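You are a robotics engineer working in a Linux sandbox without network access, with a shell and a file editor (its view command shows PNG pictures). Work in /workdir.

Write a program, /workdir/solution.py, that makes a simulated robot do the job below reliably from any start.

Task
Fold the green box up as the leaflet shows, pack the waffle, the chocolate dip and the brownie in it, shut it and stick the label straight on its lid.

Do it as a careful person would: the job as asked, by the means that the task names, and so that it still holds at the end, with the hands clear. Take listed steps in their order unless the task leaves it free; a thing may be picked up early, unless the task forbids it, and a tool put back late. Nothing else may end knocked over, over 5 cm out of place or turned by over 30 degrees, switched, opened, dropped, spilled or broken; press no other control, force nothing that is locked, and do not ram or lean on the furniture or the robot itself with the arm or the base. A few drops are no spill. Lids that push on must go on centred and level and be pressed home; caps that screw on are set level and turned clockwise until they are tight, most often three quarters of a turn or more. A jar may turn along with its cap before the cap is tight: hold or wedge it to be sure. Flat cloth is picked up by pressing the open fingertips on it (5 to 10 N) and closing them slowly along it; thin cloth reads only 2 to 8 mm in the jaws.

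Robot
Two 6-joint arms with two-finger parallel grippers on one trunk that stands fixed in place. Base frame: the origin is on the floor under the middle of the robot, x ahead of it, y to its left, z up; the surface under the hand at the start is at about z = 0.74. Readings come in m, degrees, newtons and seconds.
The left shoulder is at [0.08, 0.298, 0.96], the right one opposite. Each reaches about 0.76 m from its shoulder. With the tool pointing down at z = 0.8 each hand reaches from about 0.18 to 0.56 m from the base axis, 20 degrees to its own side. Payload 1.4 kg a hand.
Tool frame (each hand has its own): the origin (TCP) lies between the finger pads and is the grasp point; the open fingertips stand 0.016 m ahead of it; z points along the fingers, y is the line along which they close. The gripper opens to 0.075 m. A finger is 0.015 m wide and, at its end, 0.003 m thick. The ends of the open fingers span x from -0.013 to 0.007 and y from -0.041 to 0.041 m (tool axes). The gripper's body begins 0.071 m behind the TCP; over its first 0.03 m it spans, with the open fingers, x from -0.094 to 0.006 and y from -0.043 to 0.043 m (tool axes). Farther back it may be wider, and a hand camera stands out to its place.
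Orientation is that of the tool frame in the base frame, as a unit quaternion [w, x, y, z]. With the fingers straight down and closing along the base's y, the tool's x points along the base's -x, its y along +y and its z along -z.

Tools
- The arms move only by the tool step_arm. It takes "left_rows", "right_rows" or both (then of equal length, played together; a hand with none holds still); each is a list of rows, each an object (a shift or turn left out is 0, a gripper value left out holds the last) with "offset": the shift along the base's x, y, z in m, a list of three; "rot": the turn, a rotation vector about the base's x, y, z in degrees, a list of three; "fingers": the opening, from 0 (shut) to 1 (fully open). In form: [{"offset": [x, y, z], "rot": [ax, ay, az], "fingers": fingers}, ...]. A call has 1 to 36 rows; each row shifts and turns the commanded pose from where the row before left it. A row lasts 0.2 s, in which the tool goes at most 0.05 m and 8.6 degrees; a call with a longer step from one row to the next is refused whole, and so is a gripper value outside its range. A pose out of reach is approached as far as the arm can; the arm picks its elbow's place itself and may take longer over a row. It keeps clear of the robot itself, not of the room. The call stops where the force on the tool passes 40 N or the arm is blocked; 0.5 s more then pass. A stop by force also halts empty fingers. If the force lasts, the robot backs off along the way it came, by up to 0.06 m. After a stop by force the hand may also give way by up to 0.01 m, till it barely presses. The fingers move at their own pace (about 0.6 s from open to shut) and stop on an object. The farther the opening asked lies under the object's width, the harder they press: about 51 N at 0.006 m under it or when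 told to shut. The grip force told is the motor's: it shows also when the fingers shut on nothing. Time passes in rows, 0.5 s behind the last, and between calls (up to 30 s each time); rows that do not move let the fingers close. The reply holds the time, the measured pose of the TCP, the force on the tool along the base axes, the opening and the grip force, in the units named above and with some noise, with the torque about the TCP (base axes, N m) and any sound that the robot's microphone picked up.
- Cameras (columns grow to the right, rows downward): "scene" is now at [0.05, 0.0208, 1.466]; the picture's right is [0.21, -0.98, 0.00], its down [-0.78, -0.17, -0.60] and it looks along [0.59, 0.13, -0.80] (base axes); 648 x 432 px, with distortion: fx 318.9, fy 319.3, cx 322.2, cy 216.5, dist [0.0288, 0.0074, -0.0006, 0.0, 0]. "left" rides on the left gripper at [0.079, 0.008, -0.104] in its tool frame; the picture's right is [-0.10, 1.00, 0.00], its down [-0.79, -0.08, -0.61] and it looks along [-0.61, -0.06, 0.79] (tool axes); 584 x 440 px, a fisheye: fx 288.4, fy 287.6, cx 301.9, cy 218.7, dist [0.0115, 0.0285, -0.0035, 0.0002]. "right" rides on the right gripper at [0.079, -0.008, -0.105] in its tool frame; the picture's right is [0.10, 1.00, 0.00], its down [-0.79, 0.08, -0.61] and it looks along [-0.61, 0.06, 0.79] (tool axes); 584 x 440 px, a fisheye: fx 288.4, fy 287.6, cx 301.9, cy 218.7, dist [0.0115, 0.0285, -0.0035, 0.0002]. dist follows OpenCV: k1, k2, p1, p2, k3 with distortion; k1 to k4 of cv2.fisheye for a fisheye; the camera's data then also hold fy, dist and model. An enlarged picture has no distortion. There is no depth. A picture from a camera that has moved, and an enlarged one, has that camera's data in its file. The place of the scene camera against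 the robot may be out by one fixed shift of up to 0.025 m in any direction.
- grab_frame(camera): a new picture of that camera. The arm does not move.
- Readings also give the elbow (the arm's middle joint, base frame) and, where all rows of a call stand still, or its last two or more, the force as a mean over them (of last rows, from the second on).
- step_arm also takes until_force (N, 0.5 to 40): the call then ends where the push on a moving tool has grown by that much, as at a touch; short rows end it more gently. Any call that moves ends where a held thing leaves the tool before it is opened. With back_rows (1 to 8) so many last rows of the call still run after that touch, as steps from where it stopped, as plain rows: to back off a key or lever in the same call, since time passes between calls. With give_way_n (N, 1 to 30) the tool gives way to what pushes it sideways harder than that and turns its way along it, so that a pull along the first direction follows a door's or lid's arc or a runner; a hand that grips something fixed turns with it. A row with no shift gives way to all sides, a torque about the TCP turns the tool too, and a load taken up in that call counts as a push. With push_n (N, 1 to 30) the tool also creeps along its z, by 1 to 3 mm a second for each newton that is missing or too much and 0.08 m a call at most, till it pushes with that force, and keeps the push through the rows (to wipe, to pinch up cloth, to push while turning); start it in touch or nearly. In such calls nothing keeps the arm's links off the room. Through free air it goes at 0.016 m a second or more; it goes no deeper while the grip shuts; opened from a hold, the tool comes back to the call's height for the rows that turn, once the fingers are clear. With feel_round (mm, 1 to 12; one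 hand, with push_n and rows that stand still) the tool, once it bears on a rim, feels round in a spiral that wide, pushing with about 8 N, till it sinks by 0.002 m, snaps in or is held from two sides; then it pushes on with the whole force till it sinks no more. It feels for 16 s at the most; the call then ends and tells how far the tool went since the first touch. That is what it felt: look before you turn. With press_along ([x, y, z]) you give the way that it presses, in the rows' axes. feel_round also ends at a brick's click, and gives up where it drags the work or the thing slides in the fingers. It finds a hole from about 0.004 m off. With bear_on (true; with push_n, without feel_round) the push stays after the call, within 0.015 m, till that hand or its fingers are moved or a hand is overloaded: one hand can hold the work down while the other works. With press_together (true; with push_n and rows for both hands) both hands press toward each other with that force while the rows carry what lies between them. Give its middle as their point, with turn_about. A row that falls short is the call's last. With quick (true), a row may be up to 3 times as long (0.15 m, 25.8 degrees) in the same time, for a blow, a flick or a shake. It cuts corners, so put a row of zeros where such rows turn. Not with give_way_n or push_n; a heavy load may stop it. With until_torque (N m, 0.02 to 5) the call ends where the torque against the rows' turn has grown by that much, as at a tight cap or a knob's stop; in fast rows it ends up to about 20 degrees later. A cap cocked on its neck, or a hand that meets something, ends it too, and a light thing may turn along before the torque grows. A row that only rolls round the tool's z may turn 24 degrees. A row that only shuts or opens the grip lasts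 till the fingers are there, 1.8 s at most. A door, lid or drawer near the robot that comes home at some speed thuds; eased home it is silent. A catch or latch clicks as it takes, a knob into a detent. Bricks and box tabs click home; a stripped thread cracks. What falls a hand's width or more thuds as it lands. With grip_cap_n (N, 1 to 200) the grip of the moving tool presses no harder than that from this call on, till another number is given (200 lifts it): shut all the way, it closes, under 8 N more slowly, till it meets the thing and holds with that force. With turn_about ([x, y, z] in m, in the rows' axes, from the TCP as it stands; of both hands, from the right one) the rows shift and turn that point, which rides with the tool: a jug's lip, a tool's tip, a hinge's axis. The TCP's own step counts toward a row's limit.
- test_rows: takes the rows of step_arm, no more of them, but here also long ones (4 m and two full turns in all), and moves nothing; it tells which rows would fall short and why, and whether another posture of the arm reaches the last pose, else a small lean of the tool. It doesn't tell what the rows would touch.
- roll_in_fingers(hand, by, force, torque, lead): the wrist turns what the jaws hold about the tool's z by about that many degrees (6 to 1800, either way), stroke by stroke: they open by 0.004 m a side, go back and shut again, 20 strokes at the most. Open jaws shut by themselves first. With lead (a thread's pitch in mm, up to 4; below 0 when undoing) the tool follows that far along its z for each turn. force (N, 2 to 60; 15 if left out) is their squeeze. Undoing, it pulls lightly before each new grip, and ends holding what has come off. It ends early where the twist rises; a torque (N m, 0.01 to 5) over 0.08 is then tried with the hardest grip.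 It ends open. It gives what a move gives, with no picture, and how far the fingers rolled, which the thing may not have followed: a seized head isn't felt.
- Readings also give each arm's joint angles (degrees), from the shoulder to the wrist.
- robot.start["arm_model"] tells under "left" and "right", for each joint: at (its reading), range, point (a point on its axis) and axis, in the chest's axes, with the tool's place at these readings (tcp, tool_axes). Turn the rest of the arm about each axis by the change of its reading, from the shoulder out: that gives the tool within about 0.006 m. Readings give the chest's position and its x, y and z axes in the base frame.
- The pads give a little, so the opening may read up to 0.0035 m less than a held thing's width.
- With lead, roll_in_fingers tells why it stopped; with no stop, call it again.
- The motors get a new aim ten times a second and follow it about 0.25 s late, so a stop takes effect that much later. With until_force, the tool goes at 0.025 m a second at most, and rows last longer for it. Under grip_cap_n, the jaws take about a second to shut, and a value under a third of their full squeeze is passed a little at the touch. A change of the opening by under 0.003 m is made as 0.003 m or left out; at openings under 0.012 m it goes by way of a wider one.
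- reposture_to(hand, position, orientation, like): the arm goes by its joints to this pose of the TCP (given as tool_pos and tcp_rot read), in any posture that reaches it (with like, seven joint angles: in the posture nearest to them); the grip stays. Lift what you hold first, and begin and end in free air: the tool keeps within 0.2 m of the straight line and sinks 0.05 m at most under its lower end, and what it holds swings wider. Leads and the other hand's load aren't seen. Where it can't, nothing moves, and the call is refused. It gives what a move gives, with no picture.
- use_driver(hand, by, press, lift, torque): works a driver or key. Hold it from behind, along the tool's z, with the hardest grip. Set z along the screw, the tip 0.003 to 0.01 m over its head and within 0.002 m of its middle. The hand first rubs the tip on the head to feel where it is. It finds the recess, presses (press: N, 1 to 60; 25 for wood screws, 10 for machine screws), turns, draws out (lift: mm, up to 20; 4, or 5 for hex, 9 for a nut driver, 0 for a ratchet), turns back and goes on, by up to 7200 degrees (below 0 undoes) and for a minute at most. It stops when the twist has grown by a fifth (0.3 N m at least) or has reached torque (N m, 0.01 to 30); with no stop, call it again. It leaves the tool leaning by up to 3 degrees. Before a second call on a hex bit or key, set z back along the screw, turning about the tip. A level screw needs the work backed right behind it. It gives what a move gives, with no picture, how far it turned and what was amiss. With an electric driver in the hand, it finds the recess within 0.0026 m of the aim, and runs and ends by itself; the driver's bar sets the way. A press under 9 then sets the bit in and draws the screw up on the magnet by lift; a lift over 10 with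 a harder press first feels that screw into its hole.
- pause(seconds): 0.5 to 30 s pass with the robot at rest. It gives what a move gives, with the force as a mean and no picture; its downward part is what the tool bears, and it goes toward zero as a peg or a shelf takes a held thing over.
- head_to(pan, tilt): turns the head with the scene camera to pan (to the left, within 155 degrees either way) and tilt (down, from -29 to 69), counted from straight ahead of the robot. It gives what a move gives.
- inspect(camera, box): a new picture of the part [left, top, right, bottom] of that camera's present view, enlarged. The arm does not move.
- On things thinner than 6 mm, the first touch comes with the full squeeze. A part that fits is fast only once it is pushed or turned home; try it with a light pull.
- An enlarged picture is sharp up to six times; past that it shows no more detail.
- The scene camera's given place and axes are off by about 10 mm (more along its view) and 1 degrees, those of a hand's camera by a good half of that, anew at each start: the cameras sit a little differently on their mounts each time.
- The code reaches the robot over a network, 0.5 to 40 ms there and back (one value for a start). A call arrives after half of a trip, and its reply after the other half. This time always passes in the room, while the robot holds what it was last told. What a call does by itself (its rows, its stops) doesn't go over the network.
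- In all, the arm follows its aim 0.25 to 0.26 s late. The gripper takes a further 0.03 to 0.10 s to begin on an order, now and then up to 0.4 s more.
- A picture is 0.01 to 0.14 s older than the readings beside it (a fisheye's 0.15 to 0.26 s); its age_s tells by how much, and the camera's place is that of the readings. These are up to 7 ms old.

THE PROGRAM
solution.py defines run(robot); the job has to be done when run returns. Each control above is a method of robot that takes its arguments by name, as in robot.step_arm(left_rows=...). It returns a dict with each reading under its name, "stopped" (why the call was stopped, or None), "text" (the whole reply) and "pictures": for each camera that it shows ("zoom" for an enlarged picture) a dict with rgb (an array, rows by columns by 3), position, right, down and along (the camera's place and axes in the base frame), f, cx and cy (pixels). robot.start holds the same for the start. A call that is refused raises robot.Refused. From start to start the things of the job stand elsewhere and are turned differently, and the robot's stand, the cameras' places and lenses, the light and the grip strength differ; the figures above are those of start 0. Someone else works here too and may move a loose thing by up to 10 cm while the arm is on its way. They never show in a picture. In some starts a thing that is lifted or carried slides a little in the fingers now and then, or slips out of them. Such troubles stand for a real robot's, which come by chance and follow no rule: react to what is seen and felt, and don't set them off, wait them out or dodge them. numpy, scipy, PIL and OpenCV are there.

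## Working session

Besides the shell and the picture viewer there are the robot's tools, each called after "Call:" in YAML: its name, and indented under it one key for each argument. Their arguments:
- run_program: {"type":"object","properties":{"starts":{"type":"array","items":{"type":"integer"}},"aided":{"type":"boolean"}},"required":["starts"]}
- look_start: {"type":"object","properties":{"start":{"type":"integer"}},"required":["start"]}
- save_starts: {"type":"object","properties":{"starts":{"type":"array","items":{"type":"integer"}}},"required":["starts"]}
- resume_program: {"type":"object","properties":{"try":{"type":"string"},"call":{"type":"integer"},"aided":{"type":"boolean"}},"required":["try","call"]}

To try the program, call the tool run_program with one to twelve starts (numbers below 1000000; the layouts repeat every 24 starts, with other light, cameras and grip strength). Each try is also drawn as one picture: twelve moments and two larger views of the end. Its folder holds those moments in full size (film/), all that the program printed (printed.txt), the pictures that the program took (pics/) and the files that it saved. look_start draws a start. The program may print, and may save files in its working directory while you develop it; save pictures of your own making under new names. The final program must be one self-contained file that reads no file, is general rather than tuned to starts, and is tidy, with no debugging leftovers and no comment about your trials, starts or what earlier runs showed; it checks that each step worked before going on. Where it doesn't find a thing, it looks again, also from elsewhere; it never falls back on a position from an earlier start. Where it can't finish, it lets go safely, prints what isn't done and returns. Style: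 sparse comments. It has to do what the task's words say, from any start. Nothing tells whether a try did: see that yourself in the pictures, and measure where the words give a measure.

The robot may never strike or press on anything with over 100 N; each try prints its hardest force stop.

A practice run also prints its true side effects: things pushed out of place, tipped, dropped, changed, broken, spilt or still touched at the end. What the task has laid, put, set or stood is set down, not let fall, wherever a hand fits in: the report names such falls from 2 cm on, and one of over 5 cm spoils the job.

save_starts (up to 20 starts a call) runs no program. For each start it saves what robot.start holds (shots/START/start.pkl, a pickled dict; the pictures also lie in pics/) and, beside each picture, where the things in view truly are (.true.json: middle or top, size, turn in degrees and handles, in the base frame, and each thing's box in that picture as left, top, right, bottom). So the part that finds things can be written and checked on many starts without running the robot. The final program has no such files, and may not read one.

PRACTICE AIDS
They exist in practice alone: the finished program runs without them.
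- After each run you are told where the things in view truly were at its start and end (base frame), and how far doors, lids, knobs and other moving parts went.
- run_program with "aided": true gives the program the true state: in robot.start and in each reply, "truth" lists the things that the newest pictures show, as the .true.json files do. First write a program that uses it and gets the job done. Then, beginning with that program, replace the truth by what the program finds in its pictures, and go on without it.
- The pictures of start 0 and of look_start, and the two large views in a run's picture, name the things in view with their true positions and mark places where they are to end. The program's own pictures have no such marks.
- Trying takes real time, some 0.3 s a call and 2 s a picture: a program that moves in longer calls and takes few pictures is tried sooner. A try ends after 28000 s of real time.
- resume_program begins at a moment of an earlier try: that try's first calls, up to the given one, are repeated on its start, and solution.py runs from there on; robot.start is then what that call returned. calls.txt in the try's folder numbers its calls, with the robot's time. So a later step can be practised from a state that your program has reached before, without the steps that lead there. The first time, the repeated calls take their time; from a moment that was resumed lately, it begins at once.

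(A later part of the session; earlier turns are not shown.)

Call:
run_program:
  starts: [76,77,78,79,80,81,82,83,84,85,86,87]
  aided: true

```text
start 76: the program ran to its end; ended at 1264 s after 785 calls; force stops 0; side effects: none; picture: runs/086_start76/film.png
truly, at the start (base frame, m): green box middle [0.465, -0.068, 0.741], turned -49.0 degrees; waffle middle [0.615, 0.276, 0.749], turned -153.0 degrees; green box inside top [0.468, -0.066, 0.743], turned -49.0 degrees; chocolate dip middle [0.406, 0.312, 0.748], turned 69.0 degrees; brownie middle [0.42, 0.2, 0.748], turned 177.0 degrees; label middle [0.491, -0.455, 0.815], turned -99.0 degrees; green box left inner wall middle [0.327, 0.092, 0.741], turned to 0.0 degrees (shut 90.0, open 0.0); green box left wall top middle [0.351, 0.064, 0.741], turned to 0.0 degrees (shut 90.0, open 0.0); green box left back ear middle [0.453, 0.09, 0.741], turned to 0.0 degrees (shut 90.0, open 0.0); green box left outer wall middle [0.375, 0.036, 0.741], turned to 0.0 degrees (shut 90.0, open 0.0); label feeder middle [0.528, -0.461, 0.777], turned -99.0 degrees; green box left lid wing middle [0.532, 0.145, 0.741], turned to 0.0 degrees (shut 90.0, open 0.0); green box left front ear middle [0.31, -0.033, 0.741], turned to -0.0 degrees (shut 90.0, open 0.0); green box back wall middle [0.537, -0.006, 0.741], turned to -0.0 degrees (shut 90.0, open 0.0); green box lid middle [0.608, 0.055, 0.741], turned to -0.0 degrees (shut 90.0, open 0.0); green box front wall middle [0.393, -0.13, 0.741], turned to 0.0 degrees (shut 90.0, open 0.0)
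truly, at the end (base frame, m): brownie middle [0.399, 0.066, 0.751], turned 87.0 degrees; label middle [0.428, 0.004, 0.809], turned -93.0 degrees; label feeder middle [0.528, -0.461, 0.777], turned -99.0 degrees; green box left wall top middle [0.421, 0.129, 0.81], turned to 87.1 degrees (shut 90.0, open 0.0); green box left outer wall middle [0.421, 0.132, 0.776], turned to 89.6 degrees (shut 90.0, open 0.0)
truly, parts that move: green box left inner wall turns from 90 (shut) to 0 (open) degrees: 0 at the start, 0 to 113.8 on the way, 92.3 at the end; green box left wall top turns from 90 (shut) to 0 (open) degrees: 0 at the start, -0.2 to 99.2 on the way, 87.1 at the end; green box left back ear turns from 90 (shut) to 0 (open) degrees: 0 at the start, 0 to 172 on the way, 89.5 at the end; green box left outer wall turns from 90 (shut) to 0 (open) degrees: 0 at the start, -0.1 to 90.5 on the way, 89.6 at the end; green box left lid wing turns from 90 (shut) to 0 (open) degrees: 0 at the start, -1.5 to 163.2 on the way, 94.9 at the end; green box left front ear turns from 90 (shut) to 0 (open) degrees: -0 at the start, -78.9 to 172 on the way, 89.5 at the end; green box back wall turns from 90 (shut) to 0 (open) degrees: -0 at the start, -0 to 92.2 on the way, 91.1 at the end; green box lid turns from 90 (shut) to 0 (open) degrees: -0 at the start, -2.8 to 91.1 on the way, 91.1 at the end

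start 77: the program ran to its end; ended at 1245 s after 727 calls; force stops 0; side effects: none; picture: runs/086_start77/film.png
truly, at the start (base frame, m): green box middle [0.42, 0.042, 0.741], turned -87.0 degrees; waffle middle [0.511, 0.356, 0.749], turned 88.0 degrees; green box inside top [0.424, 0.042, 0.743], turned -87.0 degrees; chocolate dip middle [0.608, 0.376, 0.748], turned 37.0 degrees; brownie middle [0.407, 0.443, 0.748], turned 129.0 degrees; label middle [0.521, -0.252, 0.815], turned -119.0 degrees; green box right front ear middle [0.332, -0.09, 0.741], turned to -0.0 degrees (shut 90.0, open 0.0); green box front wall middle [0.325, 0.037, 0.741], turned to 0.0 degrees (shut 90.0, open 0.0); green box right outer wall middle [0.427, -0.095, 0.741], turned to 0.0 degrees (shut 90.0, open 0.0); green box right wall top middle [0.429, -0.133, 0.741], turned to 0.0 degrees (shut 90.0, open 0.0); green box right inner wall middle [0.43, -0.169, 0.741], turned to 0.0 degrees (shut 90.0, open 0.0); green box left front ear middle [0.319, 0.165, 0.741], turned to -0.0 degrees (shut 90.0, open 0.0); green box right back ear middle [0.52, -0.081, 0.741], turned to 0.0 degrees (shut 90.0, open 0.0); green box back wall middle [0.515, 0.047, 0.741], turned to -0.0 degrees (shut 90.0, open 0.0); green box left outer wall middle [0.413, 0.179, 0.741], turned to 0.0 degrees (shut 90.0, open 0.0); green box left wall top middle [0.411, 0.217, 0.741], turned to 0.0 degrees (shut 90.0, open 0.0)
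truly, at the end (base frame, m): label middle [0.437, -0.019, 0.809], turned -95.0 degrees; label feeder middle [0.554, -0.271, 0.777], turned -119.0 degrees; green box left wall top middle [0.443, 0.105, 0.81], turned to 88.2 degrees (shut 90.0, open 0.0)
truly, parts that move: green box right front ear turns from 90 (shut) to 0 (open) degrees: -0 at the start, -78.9 to 172 on the way, 89.5 at the end; green box front wall turns from 90 (shut) to 0 (open) degrees: 0 at the start, 0 to 162 on the way, 89.3 at the end; green box right outer wall turns from 90 (shut) to 0 (open) degrees: 0 at the start, 0 to 91.4 on the way, 89.6 at the end; green box right wall top turns from 90 (shut) to 0 (open) degrees: 0 at the start, 0 to 93.2 on the way, 90.2 at the end; green box right inner wall turns from 90 (shut) to 0 (open) degrees: 0 at the start, 0 to 112.4 on the way, 89.2 at the end; green box left front ear turns from 90 (shut) to 0 (open) degrees: -0 at the start, -78.9 to 172 on the way, 89.5 at the end; green box right back ear turns from 90 (shut) to 0 (open) degrees: 0 at the start, 0 to 172 on the way, 89.6 at the end; green box back wall turns from 90 (shut) to 0 (open) degrees: -0 at the start, -0 to 92.2 on the way, 91.1 at the end

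start 78: the program ran to its end; ended at 1263 s after 742 calls; force stops 0; side effects: none; picture: runs/086_start78/film.png
truly, at the start (base frame, m): green box middle [0.464, 0.207, 0.741], turned 160.0 degrees; waffle middle [0.487, 0.477, 0.749], turned 83.0 degrees; green box inside top [0.463, 0.203, 0.743], turned 160.0 degrees; chocolate dip middle [0.34, 0.428, 0.748], turned -86.0 degrees; brownie middle [0.276, 0.526, 0.748], turned -27.0 degrees; label middle [0.31, -0.199, 0.815], turned -95.0 degrees; green box right lid wing middle [0.289, 0.069, 0.741], turned to 0.0 degrees (shut 90.0, open 0.0); green box right front ear middle [0.377, 0.339, 0.741], turned to -0.0 degrees (shut 90.0, open 0.0); green box right back ear middle [0.312, 0.162, 0.741], turned to 0.0 degrees (shut 90.0, open 0.0); green box lid middle [0.399, 0.029, 0.741], turned to -0.0 degrees (shut 90.0, open 0.0); green box right wall top middle [0.3, 0.267, 0.741], turned to 0.0 degrees (shut 90.0, open 0.0); green box right inner wall middle [0.266, 0.28, 0.741], turned to 0.0 degrees (shut 90.0, open 0.0); green box tuck flap middle [0.368, -0.056, 0.741], turned to -0.0 degrees (shut 90.0, open 0.0); green box right outer wall middle [0.335, 0.254, 0.741], turned to 0.0 degrees (shut 90.0, open 0.0); green box back wall middle [0.432, 0.117, 0.741], turned to -0.0 degrees (shut 90.0, open 0.0); green box front wall middle [0.497, 0.296, 0.741], turned to 0.0 degrees (shut 90.0, open 0.0)
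truly, at the end (base frame, m): green box middle [0.443, 0.022, 0.741], turned -90.0 degrees; waffle middle [0.474, 0.033, 0.752], turned -90.0 degrees; green box inside top [0.447, 0.022, 0.743], turned -90.0 degrees; chocolate dip middle [0.423, -0.023, 0.753], turned -99.0 degrees; brownie middle [0.424, 0.056, 0.751], turned -90.0 degrees; label middle [0.31, -0.199, 0.815], turned -95.0 degrees; label feeder middle [0.348, -0.202, 0.777], turned -95.0 degrees; green box left lid wing middle [0.502, 0.14, 0.87], turned to -0.9 degrees (shut 90.0, open 0.0); green box left wall top middle [0.443, 0.123, 0.81], turned to 81.8 degrees (shut 90.0, open 0.0)
truly, parts that move: green box right lid wing turns from 90 (shut) to 0 (open) degrees: 0 at the start, -3 to 126.8 on the way, 73.2 at the end; green box right front ear turns from 90 (shut) to 0 (open) degrees: -0 at the start, -78.9 to 172 on the way, 89.5 at the end; green box right back ear turns from 90 (shut) to 0 (open) degrees: 0 at the start, 0 to 172 on the way, 89.5 at the end; green box lid turns from 90 (shut) to 0 (open) degrees: -0 at the start, -4.1 to 1.6 on the way, 1.3 at the end; green box right wall top turns from 90 (shut) to 0 (open) degrees: 0 at the start, -0.1 to 87.7 on the way, 85.4 at the end; green box right inner wall turns from 90 (shut) to 0 (open) degrees: 0 at the start, 0 to 123.4 on the way, 93.9 at the end; green box tuck flap turns from 90 (shut) to 0 (open) degrees: -0 at the start, -0 to 1.2 on the way, 1 at the end; green box right outer wall turns from 90 (shut) to 0 (open) degrees: 0 at the start, 0 to 91 on the way, 89.6 at the end

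start 79: the program ran to its end; ended at 793 s after 484 calls; force stops 1, the hardest at 40 N; side effects: none; picture: runs/086_start79/film.png
truly, at the start (base frame, m): green box middle [0.425, 0.117, 0.741], turned -94.0 degrees; waffle middle [0.759, 0.313, 0.749], turned 55.0 degrees; green box inside top [0.429, 0.117, 0.743], turned -94.0 degrees; chocolate dip middle [0.424, 0.485, 0.748], turned -162.0 degrees; brownie middle [0.576, 0.411, 0.748], turned 15.0 degrees; label middle [0.537, -0.223, 0.815], turned -90.0 degrees; green box right front ear middle [0.323, -0.004, 0.741], turned to -0.0 degrees (shut 90.0, open 0.0); green box front wall middle [0.33, 0.124, 0.741], turned to 0.0 degrees (shut 90.0, open 0.0); green box right outer wall middle [0.416, -0.02, 0.741], turned to 0.0 degrees (shut 90.0, open 0.0); green box right wall top middle [0.414, -0.057, 0.741], turned to 0.0 degrees (shut 90.0, open 0.0); green box right inner wall middle [0.412, -0.094, 0.741], turned to 0.0 degrees (shut 90.0, open 0.0); green box right back ear middle [0.511, -0.016, 0.741], turned to 0.0 degrees (shut 90.0, open 0.0); green box left front ear middle [0.34, 0.251, 0.741], turned to -0.0 degrees (shut 90.0, open 0.0); green box back wall middle [0.521, 0.111, 0.741], turned to -0.0 degrees (shut 90.0, open 0.0); green box left outer wall middle [0.434, 0.255, 0.741], turned to 0.0 degrees (shut 90.0, open 0.0); green box right lid wing middle [0.607, -0.012, 0.741], turned to 0.0 degrees (shut 90.0, open 0.0)
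truly, at the end (base frame, m): green box middle [0.423, 0.118, 0.742], turned -87.0 degrees; waffle middle [0.759, 0.313, 0.749], turned 55.0 degrees; green box inside top [0.427, 0.118, 0.743], turned -87.0 degrees; chocolate dip middle [0.401, 0.513, 0.748], turned -163.0 degrees; brownie middle [0.363, 0.421, 0.748], turned -16.0 degrees; label middle [0.537, -0.223, 0.815], turned -90.0 degrees; green box left inner wall middle [0.413, 0.299, 0.812], turned to 1.2 degrees (shut 90.0, open 0.0); green box left wall top middle [0.414, 0.281, 0.78], turned to 26.9 degrees (shut 90.0, open 0.0); green box left front ear middle [0.379, 0.214, 0.778], turned to 92.9 degrees (shut 90.0, open 0.0); green box left outer wall middle [0.416, 0.25, 0.76], turned to 31.8 degrees (shut 90.0, open 0.0); green box left back ear middle [0.512, 0.221, 0.769], turned to 95.3 degrees (shut 90.0, open 0.0); green box front wall middle [0.357, 0.114, 0.775], turned to 82.2 degrees (shut 90.0, open 0.0)
truly, parts that move: green box right front ear turns from 90 (shut) to 0 (open) degrees: -0 at the start, -78.9 to 172 on the way, 76.2 at the end; green box front wall turns from 90 (shut) to 0 (open) degrees: 0 at the start, 0 to 161.9 on the way, 82.2 at the end; green box right outer wall turns from 90 (shut) to 0 (open) degrees: 0 at the start, 0 to 67.4 on the way, 30.4 at the end; green box right wall top turns from 90 (shut) to 0 (open) degrees: 0 at the start, -0.1 to 51.7 on the way, 25.9 at the end; green box right inner wall turns from 90 (shut) to 0 (open) degrees: 0 at the start, 0 to 18.6 on the way, 6 at the end; green box right back ear turns from 90 (shut) to 0 (open) degrees: 0 at the start, 0 to 172 on the way, 95.7 at the end; green box left front ear turns from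 90 (shut) to 0 (open) degrees: -0 at the start, -78.9 to 172 on the way, 92.9 at the end; green box back wall turns from 90 (shut) to 0 (open) degrees: -0 at the start, -0 to -0 on the way, -0 at the end

start 80: the program ran to its end; ended at 987 s after 624 calls; force stops 0; side effects: none; picture: runs/086_start80/film.png
truly, at the start (base frame, m): green box middle [0.393, -0.035, 0.741], turned -96.0 degrees; waffle middle [0.613, 0.253, 0.749], turned 59.0 degrees; green box inside top [0.397, -0.035, 0.743], turned -96.0 degrees; chocolate dip middle [0.513, 0.387, 0.748], turned 101.0 degrees; brownie middle [0.4, 0.296, 0.748], turned 111.0 degrees; label middle [0.363, -0.458, 0.815], turned -65.0 degrees; green box front wall middle [0.299, -0.024, 0.741], turned to 0.0 degrees (shut 90.0, open 0.0); green box right front ear middle [0.286, -0.151, 0.741], turned to -0.0 degrees (shut 90.0, open 0.0); green box right outer wall middle [0.379, -0.171, 0.741], turned to 0.0 degrees (shut 90.0, open 0.0); green box left front ear middle [0.313, 0.102, 0.741], turned to -0.0 degrees (shut 90.0, open 0.0); green box right wall top middle [0.375, -0.208, 0.741], turned to 0.0 degrees (shut 90.0, open 0.0); green box left outer wall middle [0.408, 0.102, 0.741], turned to 0.0 degrees (shut 90.0, open 0.0); green box right inner wall middle [0.371, -0.245, 0.741], turned to 0.0 degrees (shut 90.0, open 0.0); green box back wall middle [0.488, -0.045, 0.741], turned to -0.0 degrees (shut 90.0, open 0.0); green box right back ear middle [0.473, -0.172, 0.741], turned to 0.0 degrees (shut 90.0, open 0.0); green box left wall top middle [0.412, 0.139, 0.741], turned to 0.0 degrees (shut 90.0, open 0.0)
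truly, at the end (base frame, m): green box middle [0.42, 0.031, 0.741], turned -94.0 degrees; waffle middle [0.452, 0.033, 0.752], turned -93.0 degrees; green box inside top [0.424, 0.03, 0.743], turned -94.0 degrees; chocolate dip middle [0.398, -0.014, 0.753], turned 97.0 degrees; brownie middle [0.404, 0.065, 0.751], turned 87.0 degrees; label middle [0.363, -0.458, 0.815], turned -65.0 degrees; label feeder middle [0.398, -0.441, 0.777], turned -65.0 degrees; green box left wall top middle [0.426, 0.131, 0.81], turned to 88.7 degrees (shut 90.0, open 0.0); green box left lid wing middle [0.489, 0.144, 0.87], turned to -1.1 degrees (shut 90.0, open 0.0); green box left outer wall middle [0.426, 0.134, 0.776], turned to 89.6 degrees (shut 90.0, open 0.0); green box left inner wall middle [0.426, 0.127, 0.776], turned to 90.6 degrees (shut 90.0, open 0.0)
truly, parts that move: green box front wall turns from 90 (shut) to 0 (open) degrees: 0 at the start, 0 to 162 on the way, 89.3 at the end; green box right front ear turns from 90 (shut) to 0 (open) degrees: -0 at the start, -78.9 to 172 on the way, 89.5 at the end; green box right outer wall turns from 90 (shut) to 0 (open) degrees: 0 at the start, 0 to 90.5 on the way, 89.6 at the end; green box left front ear turns from 90 (shut) to 0 (open) degrees: -0 at the start, -78.9 to 172 on the way, 89.5 at the end; green box right wall top turns from 90 (shut) to 0 (open) degrees: 0 at the start, 0 to 99.1 on the way, 87.5 at the end; green box left outer wall turns from 90 (shut) to 0 (open) degrees: 0 at the start, -0.1 to 90.5 on the way, 89.6 at the end; green box right inner wall turns from 90 (shut) to 0 (open) degrees: 0 at the start, 0 to 110 on the way, 91.9 at the end; green box back wall turns from 90 (shut)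 to 0 (open) degrees: -0 at the start, -0 to 92.2 on the way, 90.3 at the end

start 81: the program ran to its end; ended at 1323 s after 827 calls; force stops 0; side effects: box waffle broken; picture: runs/086_start81/film.png
truly, at the start (base frame, m): green box middle [0.397, -0.025, 0.741], turned -87.0 degrees; waffle middle [0.607, 0.253, 0.749], turned -78.0 degrees; green box inside top [0.401, -0.025, 0.743], turned -87.0 degrees; chocolate dip middle [0.5, 0.401, 0.748], turned 154.0 degrees; brownie middle [0.375, 0.326, 0.748], turned -4.0 degrees; label middle [0.546, -0.444, 0.815], turned -97.0 degrees; green box left inner wall middle [0.384, 0.186, 0.741], turned to 0.0 degrees (shut 90.0, open 0.0); green box left wall top middle [0.386, 0.149, 0.741], turned to 0.0 degrees (shut 90.0, open 0.0); green box front wall middle [0.301, -0.031, 0.741], turned to 0.0 degrees (shut 90.0, open 0.0); green box right front ear middle [0.31, -0.158, 0.741], turned to -0.0 degrees (shut 90.0, open 0.0); green box left front ear middle [0.295, 0.096, 0.741], turned to -0.0 degrees (shut 90.0, open 0.0); green box left outer wall middle [0.389, 0.112, 0.741], turned to 0.0 degrees (shut 90.0, open 0.0); green box right outer wall middle [0.405, -0.163, 0.741], turned to 0.0 degrees (shut 90.0, open 0.0); green box right wall top middle [0.407, -0.2, 0.741], turned to 0.0 degrees (shut 90.0, open 0.0); green box left back ear middle [0.483, 0.107, 0.741], turned to 0.0 degrees (shut 90.0, open 0.0); green box right inner wall middle [0.409, -0.237, 0.741], turned to 0.0 degrees (shut 90.0, open 0.0)
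truly, at the end (base frame, m): green box middle [0.438, 0.018, 0.741], turned -91.0 degrees; waffle middle [0.47, 0.034, 0.752], turned -89.0 degrees; green box inside top [0.442, 0.018, 0.743], turned -91.0 degrees; chocolate dip middle [0.419, -0.028, 0.751], turned 156.0 degrees; brownie middle [0.421, 0.054, 0.751], turned -88.0 degrees; label middle [0.546, -0.444, 0.815], turned -97.0 degrees; label feeder middle [0.583, -0.449, 0.777], turned -97.0 degrees; green box left lid wing middle [0.473, 0.117, 0.869], turned to 74.0 degrees (shut 90.0, open 0.0); green box left wall top middle [0.439, 0.118, 0.81], turned to 82.7 degrees (shut 90.0, open 0.0)
truly, parts that move: green box left inner wall turns from 90 (shut) to 0 (open) degrees: 0 at the start, 0 to 108.1 on the way, 96.6 at the end; green box left wall top turns from 90 (shut) to 0 (open) degrees: 0 at the start, -0.2 to 99.2 on the way, 82.7 at the end; green box front wall turns from 90 (shut) to 0 (open) degrees: 0 at the start, 0 to 162 on the way, 89.6 at the end; green box right front ear turns from 90 (shut) to 0 (open) degrees: -0 at the start, -78.9 to 172 on the way, 89.5 at the end; green box left front ear turns from 90 (shut) to 0 (open) degrees: -0 at the start, -78.9 to 172 on the way, 89.6 at the end; green box left outer wall turns from 90 (shut) to 0 (open) degrees: 0 at the start, 0 to 90.5 on the way, 89.6 at the end; green box right outer wall turns from 90 (shut) to 0 (open) degrees: 0 at the start, 0 to 90.7 on the way, 89.6 at the end; green box right wall top turns from 90 (shut) to 0 (open) degrees: 0 at the start, -0.1 to 99.1 on the way, 89.8 at the end

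start 82: the program ran to its end; ended at 1141 s after 681 calls; force stops 0; side effects: none; picture: runs/086_start82/film.png
truly, at the start (base frame, m): green box middle [0.471, 0.067, 0.741], turned -149.0 degrees; waffle middle [0.503, 0.398, 0.749], turned -54.0 degrees; green box inside top [0.473, 0.064, 0.743], turned -149.0 degrees; chocolate dip middle [0.256, 0.273, 0.748], turned -82.0 degrees; brownie middle [0.369, 0.347, 0.748], turned -104.0 degrees; label middle [0.292, -0.34, 0.815], turned -125.0 degrees; label feeder middle [0.323, -0.362, 0.777], turned -125.0 degrees; green box front wall middle [0.422, 0.149, 0.741], turned to 0.0 degrees (shut 90.0, open 0.0); green box right front ear middle [0.314, 0.082, 0.741], turned to -0.0 degrees (shut 90.0, open 0.0); green box left front ear middle [0.532, 0.214, 0.741], turned to -0.0 degrees (shut 90.0, open 0.0); green box right lid wing middle [0.469, -0.156, 0.741], turned to 0.0 degrees (shut 90.0, open 0.0); green box right outer wall middle [0.353, -0.004, 0.741], turned to 0.0 degrees (shut 90.0, open 0.0); green box right wall top middle [0.321, -0.023, 0.741], turned to 0.0 degrees (shut 90.0, open 0.0); green box right inner wall middle [0.29, -0.042, 0.741], turned to 0.0 degrees (shut 90.0, open 0.0); green box tuck flap middle [0.615, -0.173, 0.741], turned to -0.0 degrees (shut 90.0, open 0.0); green box right back ear middle [0.411, -0.079, 0.741], turned to 0.0 degrees (shut 90.0, open 0.0)
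truly, at the end (base frame, m): green box middle [0.447, 0.017, 0.741], turned -90.0 degrees; waffle middle [0.48, 0.019, 0.752], turned 90.0 degrees; green box inside top [0.451, 0.017, 0.743], turned -90.0 degrees; chocolate dip middle [0.429, -0.025, 0.753], turned 11.0 degrees; brownie middle [0.429, 0.049, 0.751], turned -90.0 degrees; label middle [0.292, -0.34, 0.815], turned -125.0 degrees; label feeder middle [0.323, -0.362, 0.777], turned -125.0 degrees; green box left lid wing middle [0.506, 0.134, 0.87], turned to -1.2 degrees (shut 90.0, open 0.0); green box left wall top middle [0.447, 0.117, 0.81], turned to 88.4 degrees (shut 90.0, open 0.0)
truly, parts that move: green box front wall turns from 90 (shut) to 0 (open) degrees: 0 at the start, -0.1 to 162 on the way, 89.6 at the end; green box right front ear turns from 90 (shut) to 0 (open) degrees: -0 at the start, -78.9 to 172 on the way, 89.5 at the end; green box left front ear turns from 90 (shut) to 0 (open) degrees: -0 at the start, -78.9 to 172 on the way, 89.7 at the end; green box right lid wing turns from 90 (shut) to 0 (open) degrees: 0 at the start, -1.5 to 128.4 on the way, 71.6 at the end; green box right outer wall turns from 90 (shut) to 0 (open) degrees: 0 at the start, -0.1 to 90.6 on the way, 89.6 at the end; green box right wall top turns from 90 (shut) to 0 (open) degrees: 0 at the start, -0.2 to 99.1 on the way, 88.6 at the end; green box right inner wall turns from 90 (shut) to 0 (open) degrees: 0 at the start, 0 to 110.5 on the way, 90.8 at the end; green box tuck flap turns from 90 (shut) to 0 (open) degrees: -0 at the start, -1.2 to 0.9 on the way, -1.1 at the end

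start 83: the program ran to its end; ended at 1049 s after 616 calls; force stops 0; side effects: none; picture: runs/086_start83/film.png
truly, at the start (base frame, m): green box middle [0.448, -0.016, 0.741], turned -63.0 degrees; waffle middle [0.581, 0.381, 0.749], turned -44.0 degrees; green box inside top [0.452, -0.014, 0.743], turned -63.0 degrees; chocolate dip middle [0.414, 0.352, 0.748], turned -133.0 degrees; brownie middle [0.294, 0.272, 0.748], turned -159.0 degrees; label middle [0.438, -0.421, 0.815], turned -57.0 degrees; green box left inner wall middle [0.353, 0.173, 0.741], turned to 0.0 degrees (shut 90.0, open 0.0); green box front wall middle [0.363, -0.058, 0.741], turned to 0.0 degrees (shut 90.0, open 0.0); green box left wall top middle [0.37, 0.141, 0.741], turned to 0.0 degrees (shut 90.0, open 0.0); green box right front ear middle [0.421, -0.172, 0.741], turned to -0.0 degrees (shut 90.0, open 0.0); green box left outer wall middle [0.387, 0.107, 0.741], turned to 0.0 degrees (shut 90.0, open 0.0); green box left front ear middle [0.307, 0.056, 0.741], turned to -0.0 degrees (shut 90.0, open 0.0); green box left back ear middle [0.475, 0.14, 0.741], turned to 0.0 degrees (shut 90.0, open 0.0); green box right outer wall middle [0.51, -0.139, 0.741], turned to 0.0 degrees (shut 90.0, open 0.0); green box right wall top middle [0.527, -0.172, 0.741], turned to 0.0 degrees (shut 90.0, open 0.0); green box left lid wing middle [0.565, 0.174, 0.741], turned to 0.0 degrees (shut 90.0, open 0.0)
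truly, at the end (base frame, m): label middle [0.438, -0.421, 0.815], turned -57.0 degrees; label feeder middle [0.47, -0.4, 0.777], turned -57.0 degrees
truly, parts that move: green box left inner wall turns from 90 (shut) to 0 (open) degrees: 0 at the start, 0 to 111.1 on the way, 91.1 at the end; green box front wall turns from 90 (shut) to 0 (open) degrees: 0 at the start, 0 to 162 on the way, 89.2 at the end; green box left wall top turns from 90 (shut) to 0 (open) degrees: 0 at the start, -0.2 to 99 on the way, 88.3 at the end; green box right front ear turns from 90 (shut) to 0 (open) degrees: -0 at the start, -78.9 to 172 on the way, 89.5 at the end; green box left outer wall turns from 90 (shut) to 0 (open) degrees: 0 at the start, -0.3 to 90.6 on the way, 89.6 at the end; green box left front ear turns from 90 (shut) to 0 (open) degrees: -0 at the start, -78.9 to 172 on the way, 89.5 at the end; green box left back ear turns from 90 (shut) to 0 (open) degrees: 0 at the start, 0 to 172 on the way, 89.5 at the end; green box right outer wall turns from 90 (shut) to 0 (open) degrees: 0 at the start, 0 to 91.5 on the way, 89.6 at the end

start 84: the program ran to its end; ended at 1221 s after 739 calls; force stops 0; side effects: none; picture: runs/086_start84/film.png
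truly, at the start (base frame, m): green box middle [0.416, -0.099, 0.741], turned -109.0 degrees; waffle middle [0.456, 0.343, 0.749], turned 160.0 degrees; green box inside top [0.419, -0.101, 0.743], turned -109.0 degrees; chocolate dip middle [0.369, 0.178, 0.748], turned 71.0 degrees; brownie middle [0.471, 0.228, 0.748], turned -139.0 degrees; label middle [0.6, -0.385, 0.815], turned -108.0 degrees; green box right front ear middle [0.286, -0.19, 0.741], turned to -0.0 degrees (shut 90.0, open 0.0); green box front wall middle [0.325, -0.069, 0.741], turned to 0.0 degrees (shut 90.0, open 0.0); green box right outer wall middle [0.372, -0.229, 0.741], turned to 0.0 degrees (shut 90.0, open 0.0); green box right wall top middle [0.36, -0.265, 0.741], turned to 0.0 degrees (shut 90.0, open 0.0); green box right inner wall middle [0.348, -0.3, 0.741], turned to 0.0 degrees (shut 90.0, open 0.0); green box right back ear middle [0.464, -0.25, 0.741], turned to 0.0 degrees (shut 90.0, open 0.0); green box back wall middle [0.506, -0.13, 0.741], turned to -0.0 degrees (shut 90.0, open 0.0); green box left front ear middle [0.367, 0.052, 0.741], turned to -0.0 degrees (shut 90.0, open 0.0); green box left outer wall middle [0.46, 0.031, 0.741], turned to 0.0 degrees (shut 90.0, open 0.0); green box left wall top middle [0.472, 0.066, 0.741], turned to 0.0 degrees (shut 90.0, open 0.0)
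truly, at the end (base frame, m): chocolate dip middle [0.409, -0.022, 0.751], turned 47.0 degrees; brownie middle [0.418, 0.06, 0.751], turned -94.0 degrees; label middle [0.431, -0.006, 0.809], turned -96.0 degrees; green box left wall top middle [0.441, 0.119, 0.81], turned to 88.1 degrees (shut 90.0, open 0.0)
truly, parts that move: green box right front ear turns from 90 (shut) to 0 (open) degrees: -0 at the start, -78.9 to 172 on the way, 89.5 at the end; green box front wall turns from 90 (shut) to 0 (open) degrees: 0 at the start, 0 to 162 on the way, 89.3 at the end; green box right outer wall turns from 90 (shut) to 0 (open) degrees: 0 at the start, 0 to 90.5 on the way, 89.6 at the end; green box right wall top turns from 90 (shut) to 0 (open) degrees: 0 at the start, 0 to 99.2 on the way, 88.9 at the end; green box right inner wall turns from 90 (shut) to 0 (open) degrees: 0 at the start, 0 to 110 on the way, 90.5 at the end; green box right back ear turns from 90 (shut) to 0 (open) degrees: 0 at the start, 0 to 172 on the way, 89.6 at the end; green box back wall turns from 90 (shut) to 0 (open) degrees: -0 at the start, -0 to 92.2 on the way, 91.1 at the end; green box left front ear turns from 90 (shut) to 0 (open) degrees: -0 at the start, -78.9 to 172 on the way, 89.5 at the end

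start 85: the program ran to its end; ended at 1186 s after 802 calls; force stops 0; side effects: box waffle broken; picture: runs/086_start85/film.png
truly, at the start (base frame, m): green box middle [0.551, 0.025, 0.741], turned 59.0 degrees; waffle middle [0.537, 0.402, 0.749], turned -91.0 degrees; green box inside top [0.547, 0.027, 0.743], turned 59.0 degrees; chocolate dip middle [0.41, 0.321, 0.748], turned 25.0 degrees; brownie middle [0.736, 0.359, 0.748], turned -4.0 degrees; label middle [0.44, -0.296, 0.815], turned -92.0 degrees; green box left back ear middle [0.404, -0.036, 0.741], turned to 0.0 degrees (shut 90.0, open 0.0); green box left lid wing middle [0.327, 0.022, 0.741], turned to 0.0 degrees (shut 90.0, open 0.0); green box left inner wall middle [0.441, -0.156, 0.741], turned to 0.0 degrees (shut 90.0, open 0.0); green box left wall top middle [0.46, -0.125, 0.741], turned to 0.0 degrees (shut 90.0, open 0.0); green box left outer wall middle [0.479, -0.093, 0.741], turned to 0.0 degrees (shut 90.0, open 0.0); green box tuck flap middle [0.311, 0.169, 0.741], turned to -0.0 degrees (shut 90.0, open 0.0); green box right lid wing middle [0.449, 0.223, 0.741], turned to 0.0 degrees (shut 90.0, open 0.0); green box lid middle [0.388, 0.123, 0.741], turned to -0.0 degrees (shut 90.0, open 0.0); green box back wall middle [0.469, 0.074, 0.741], turned to -0.0 degrees (shut 90.0, open 0.0); label feeder middle [0.478, -0.297, 0.777], turned -92.0 degrees
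truly, at the end (base frame, m): green box middle [0.471, 0.029, 0.741], turned -67.0 degrees; waffle middle [0.499, 0.049, 0.752], turned 114.0 degrees; green box inside top [0.475, 0.03, 0.743], turned -67.0 degrees; chocolate dip middle [0.472, -0.015, 0.753], turned 35.0 degrees; brownie middle [0.442, 0.057, 0.75], turned -67.0 degrees; label middle [0.44, -0.296, 0.815], turned -92.0 degrees; label feeder middle [0.478, -0.297, 0.777], turned -92.0 degrees; green box left lid wing middle [0.482, 0.161, 0.87], turned to 0.1 degrees (shut 90.0, open 0.0); green box left wall top middle [0.431, 0.121, 0.81], turned to 79.3 degrees (shut 90.0, open 0.0)
truly, parts that move: green box left back ear turns from 90 (shut) to 0 (open) degrees: 0 at the start, 0 to 172 on the way, 89.6 at the end; green box left lid wing turns from 90 (shut) to 0 (open) degrees: 0 at the start, 0 to 0.1 on the way, 0.1 at the end; green box left inner wall turns from 90 (shut) to 0 (open) degrees: 0 at the start, 0 to 110.7 on the way, 100 at the end; green box left wall top turns from 90 (shut) to 0 (open) degrees: 0 at the start, -0.1 to 99 on the way, 79.3 at the end; green box left outer wall turns from 90 (shut) to 0 (open) degrees: 0 at the start, -0.8 to 90.5 on the way, 89.7 at the end; green box tuck flap turns from 90 (shut) to 0 (open) degrees: -0 at the start, -0 to -0 on the way, 0 at the end; green box right lid wing turns from 90 (shut) to 0 (open) degrees: 0 at the start, 0 to 0.6 on the way, 0.6 at the end; green box lid turns from 90 (shut) to 0 (open) degrees: -0 at the start, -0.2 to 0.1 on the way, -0.2 at the end

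start 86: the program ran to its end; ended at 1282 s after 770 calls; force stops 0; side effects: box waffle broken; picture: runs/086_start86/film.png
truly, at the start (base frame, m): green box middle [0.504, -0.05, 0.741], turned 31.0 degrees; waffle middle [0.531, 0.29, 0.749], turned 174.0 degrees; green box inside top [0.502, -0.047, 0.743], turned 31.0 degrees; chocolate dip middle [0.48, 0.394, 0.748], turned -39.0 degrees; brownie middle [0.372, 0.419, 0.748], turned 159.0 degrees; label middle [0.413, -0.37, 0.815], turned -90.0 degrees; label feeder middle [0.451, -0.37, 0.777], turned -90.0 degrees; green box tuck flap middle [0.36, 0.19, 0.741], turned to -0.0 degrees (shut 90.0, open 0.0); green box lid middle [0.406, 0.112, 0.741], turned to -0.0 degrees (shut 90.0, open 0.0); green box right lid wing middle [0.506, 0.173, 0.741], turned to 0.0 degrees (shut 90.0, open 0.0); green box left lid wing middle [0.305, 0.052, 0.741], turned to 0.0 degrees (shut 90.0, open 0.0); green box back wall middle [0.455, 0.032, 0.741], turned to -0.0 degrees (shut 90.0, open 0.0); green box right back ear middle [0.565, 0.097, 0.741], turned to 0.0 degrees (shut 90.0, open 0.0); green box left front ear middle [0.443, -0.197, 0.741], turned to -0.0 degrees (shut 90.0, open 0.0); green box left inner wall middle [0.323, -0.159, 0.741], turned to 0.0 degrees (shut 90.0, open 0.0); green box left back ear middle [0.346, -0.035, 0.741], turned to 0.0 degrees (shut 90.0, open 0.0)
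truly, at the end (base frame, m): label middle [0.433, 0.01, 0.809], turned -92.0 degrees; label feeder middle [0.451, -0.371, 0.777], turned -89.0 degrees; green box left wall top middle [0.44, 0.13, 0.81], turned to 81.9 degrees (shut 90.0, open 0.0)
truly, parts that move: green box tuck flap turns from 90 (shut) to 0 (open) degrees: -0 at the start, -3.7 to 135.5 on the way, 88.5 at the end; green box lid turns from 90 (shut) to 0 (open) degrees: -0 at the start, -2.7 to 91.1 on the way, 91.1 at the end; green box right lid wing turns from 90 (shut) to 0 (open) degrees: 0 at the start, -0.1 to 163.3 on the way, 89.1 at the end; green box left lid wing turns from 90 (shut) to 0 (open) degrees: 0 at the start, -0.5 to 160.3 on the way, 93.1 at the end; green box back wall turns from 90 (shut) to 0 (open) degrees: -0 at the start, -0 to 92.2 on the way, 91.1 at the end; green box right back ear turns from 90 (shut) to 0 (open) degrees: 0 at the start, 0 to 172 on the way, 89.6 at the end; green box left front ear turns from 90 (shut) to 0 (open) degrees: -0 at the start, -78.9 to 172 on the way, 89.6 at the end; green box left inner wall turns from 90 (shut) to 0 (open) degrees: 0 at the start, 0 to 111.5 on the way, 97.5 at the end

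start 87: the program ran to its end; ended at 1211 s after 727 calls; force stops 1, the hardest at 40 N; side effects: none; picture: runs/086_start87/film.png
truly, at the start (base frame, m): green box middle [0.461, -0.039, 0.741], turned -118.0 degrees; waffle middle [0.745, 0.226, 0.749], turned 78.0 degrees; green box inside top [0.465, -0.041, 0.743], turned -118.0 degrees; chocolate dip middle [0.415, 0.287, 0.748], turned -85.0 degrees; brownie middle [0.294, 0.381, 0.748], turned 167.0 degrees; label middle [0.388, -0.398, 0.815], turned -96.0 degrees; label feeder middle [0.425, -0.402, 0.777], turned -96.0 degrees; green box left front ear middle [0.438, 0.118, 0.741], turned to -0.0 degrees (shut 90.0, open 0.0); green box front wall middle [0.377, 0.006, 0.741], turned to 0.0 degrees (shut 90.0, open 0.0); green box right inner wall middle [0.363, -0.226, 0.741], turned to 0.0 degrees (shut 90.0, open 0.0); green box left outer wall middle [0.526, 0.083, 0.741], turned to 0.0 degrees (shut 90.0, open 0.0); green box left wall top middle [0.543, 0.116, 0.741], turned to 0.0 degrees (shut 90.0, open 0.0); green box right front ear middle [0.319, -0.107, 0.741], turned to -0.0 degrees (shut 90.0, open 0.0); green box left inner wall middle [0.56, 0.148, 0.741], turned to 0.0 degrees (shut 90.0, open 0.0); green box right wall top middle [0.38, -0.193, 0.741], turned to 0.0 degrees (shut 90.0, open 0.0); green box right back ear middle [0.485, -0.195, 0.741], turned to 0.0 degrees (shut 90.0, open 0.0)
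truly, at the end (base frame, m): brownie middle [0.421, 0.063, 0.751], turned 87.0 degrees; label middle [0.448, 0.004, 0.809], turned -95.0 degrees; label feeder middle [0.425, -0.402, 0.777], turned -96.0 degrees; green box left wall top middle [0.443, 0.124, 0.81], turned to 80.6 degrees (shut 90.0, open 0.0)
truly, parts that move: green box left front ear turns from 90 (shut) to 0 (open) degrees: -0 at the start, -78.9 to 172 on the way, 89.6 at the end; green box front wall turns from 90 (shut) to 0 (open) degrees: 0 at the start, 0 to 161.9 on the way, 89.2 at the end; green box right inner wall turns from 90 (shut) to 0 (open) degrees: 0 at the start, 0 to 109.3 on the way, 95 at the end; green box left outer wall turns from 90 (shut) to 0 (open) degrees: 0 at the start, -0.9 to 90.5 on the way, 89.7 at the end; green box left wall top turns from 90 (shut) to 0 (open) degrees: 0 at the start, -0.3 to 99.1 on the way, 80.6 at the end; green box right front ear turns from 90 (shut) to 0 (open) degrees: -0 at the start, -78.9 to 172 on the way, 89.6 at the end; green box left inner wall turns from 90 (shut) to 0 (open) degrees: 0 at the start, 0 to 111.1 on the way, 98.7 at the end; green box right wall top turns from 90 (shut) to 0 (open) degrees: 0 at the start, 0 to 95.5 on the way, 84.4 at the end
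```

```bash
cd /workdir; for s in 76 77 78 79 80 81 82 83 84 85 86 87; do echo "$s: $(grep -E "TROUBLE|DONE|Traceback" runs/086_start$s/log.txt | cut -c1-200)"; grep -E "trying|BAD" runs/086_start$s/log.txt | cut -c1-90 | sed 's/^/     /' | head -6; done
```

```text
76: [784] DONE
     [749] trying the arms can't follow a path
77: [726] DONE
     [298] trying the jaws have missed the back ear
78: [737] TROUBLE the box's wingR panel stays at 75 degrees ['experiment', 'fold_wings', 'until']
     [291] trying stopped in row 4 (right hand): the arm was blocked; the commanded pose is now
79: [483] TROUBLE the back wall is not up ['experiment', 'lock_sides']
     [114] trying the food has slipped out or met something
     [211] trying stopped in row 5 (right hand): the force on the tool passed its limit at 40 N
     [379] trying the jaws have missed the back ear
     [410] trying the jaws have missed the back ear
     [440] trying the jaws have missed the back ear
     [471] trying stopped in row 4 (right hand): the arm was blocked; the commanded pose is now
80: [619] TROUBLE the box can't be made out ['experiment', 'fold_wings', 'until', 'hold_side', 'look']
     [515] trying the food has slipped out or met something
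     [613] look  [431, 26] -96 ERR[3, -3, -3] lid=2 wR=89  511/329 BAD
     [615] look  [430, 24] -96 ERR[2, -5, -3] wR=92/88  480/298 BAD
     [618] look  [430, 23] -96 ERR[2, -5, -3] wR=90  479/305 BAD
81: [822] TROUBLE the box's wingL panel stays at 75 degrees ['experiment', 'fold_wings', 'until']
82: [676] TROUBLE the box's wingR panel stays at 74 degrees ['experiment', 'fold_wings', 'until']
83: [615] TROUBLE the label is out of reach ['experiment', 'stick_label']
     [456] trying the food has slipped out or met something
84: [738] DONE
85: [801] TROUBLE the brownie is not in the box ['experiment', 'pack_food']
     [131] trying the food has slipped out or met something
86: [769] DONE
     [633] trying the jaws have not got over the tuck flap
     [707] trying the label is not where it was seen
87: [726] DONE
     [230] trying stopped in row 6 (right hand): the force on the tool passed its limit at 40 N
```

```bash
cd /workdir && ls && wc -l src/*.py && cat build.sh && cat tmp/sm.sh tmp/lg.sh
```

```text
__pycache__
build.sh
exp
last.sh
pics
runs
shots
solution.py
src
src_bak_050
src_bak_065
src_bak_070
src_bak_071
src_bak_073
src_bak_074
src_bak_078
src_bak_079
src_bak_080
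src_bak_081
src_bak_082
src_bak_083
src_bak_084
src_bak_085
start0
tmp
   147 src/00_head.py
   180 src/10_model.py
   362 src/20_arm.py
   129 src/30_calib.py
   183 src/35_see.py
   114 src/36_things.py
   185 src/50_job.py
   142 src/52_watch.py
    55 src/55_slide.py
   185 src/56_food.py
    84 src/57_layout.py
   363 src/60_fold.py
   125 src/70_lid.py
   133 src/75_label.py
   202 src/80_main.py
     2 src/90_run.py
  2591 total
#!/bin/bash
# ./build.sh exp/x.py [checkpoint.pkl]
cd /workdir; (for f in src/*.py exp/dev.py $1; do cat $f; echo; echo; done
if [ -n "$2" ]; then python3 -c "
import base64,zlib,pickle,sys
b=open('$2','rb').read(); print('CK=%r'%base64.b64encode(zlib.compress(b)).decode()); print('resume at call',pickle.loads(b)[0],file=sys.stderr)"; fi) > solution.py; python3 -m py_compile solution.py && echo built
#!/bin/bash
# sm.sh RUN : outcome, stops and vision errors per start
for d in /workdir/runs/$1*; do echo "## $(basename $d): $(grep -c . $d/log.txt) lines, $(tail -3 $d/log.txt | grep -o '^\[[0-9]*\]' | tail -1) $(grep -a 'DONE\|TROUBLE\|Error' $d/log.txt | tail -1 | cut -c1-110)"; grep -a "STOPPED\|trying\|BAD\|=[-0-9/]*!" $d/log.txt | sed 's/stopped in row/row/' | cut -c1-${2:-150} | head -${3:-8}; done
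#!/bin/bash
# lg.sh RUN from-pattern [width]
sed -n "/$2/,\$p" /workdir/runs/$1*/log.txt | grep -v CKPT | sed 's/box \[[^]]*\] -\?[0-9]* tilt/t/' | cut -c1-${3:-230}
```

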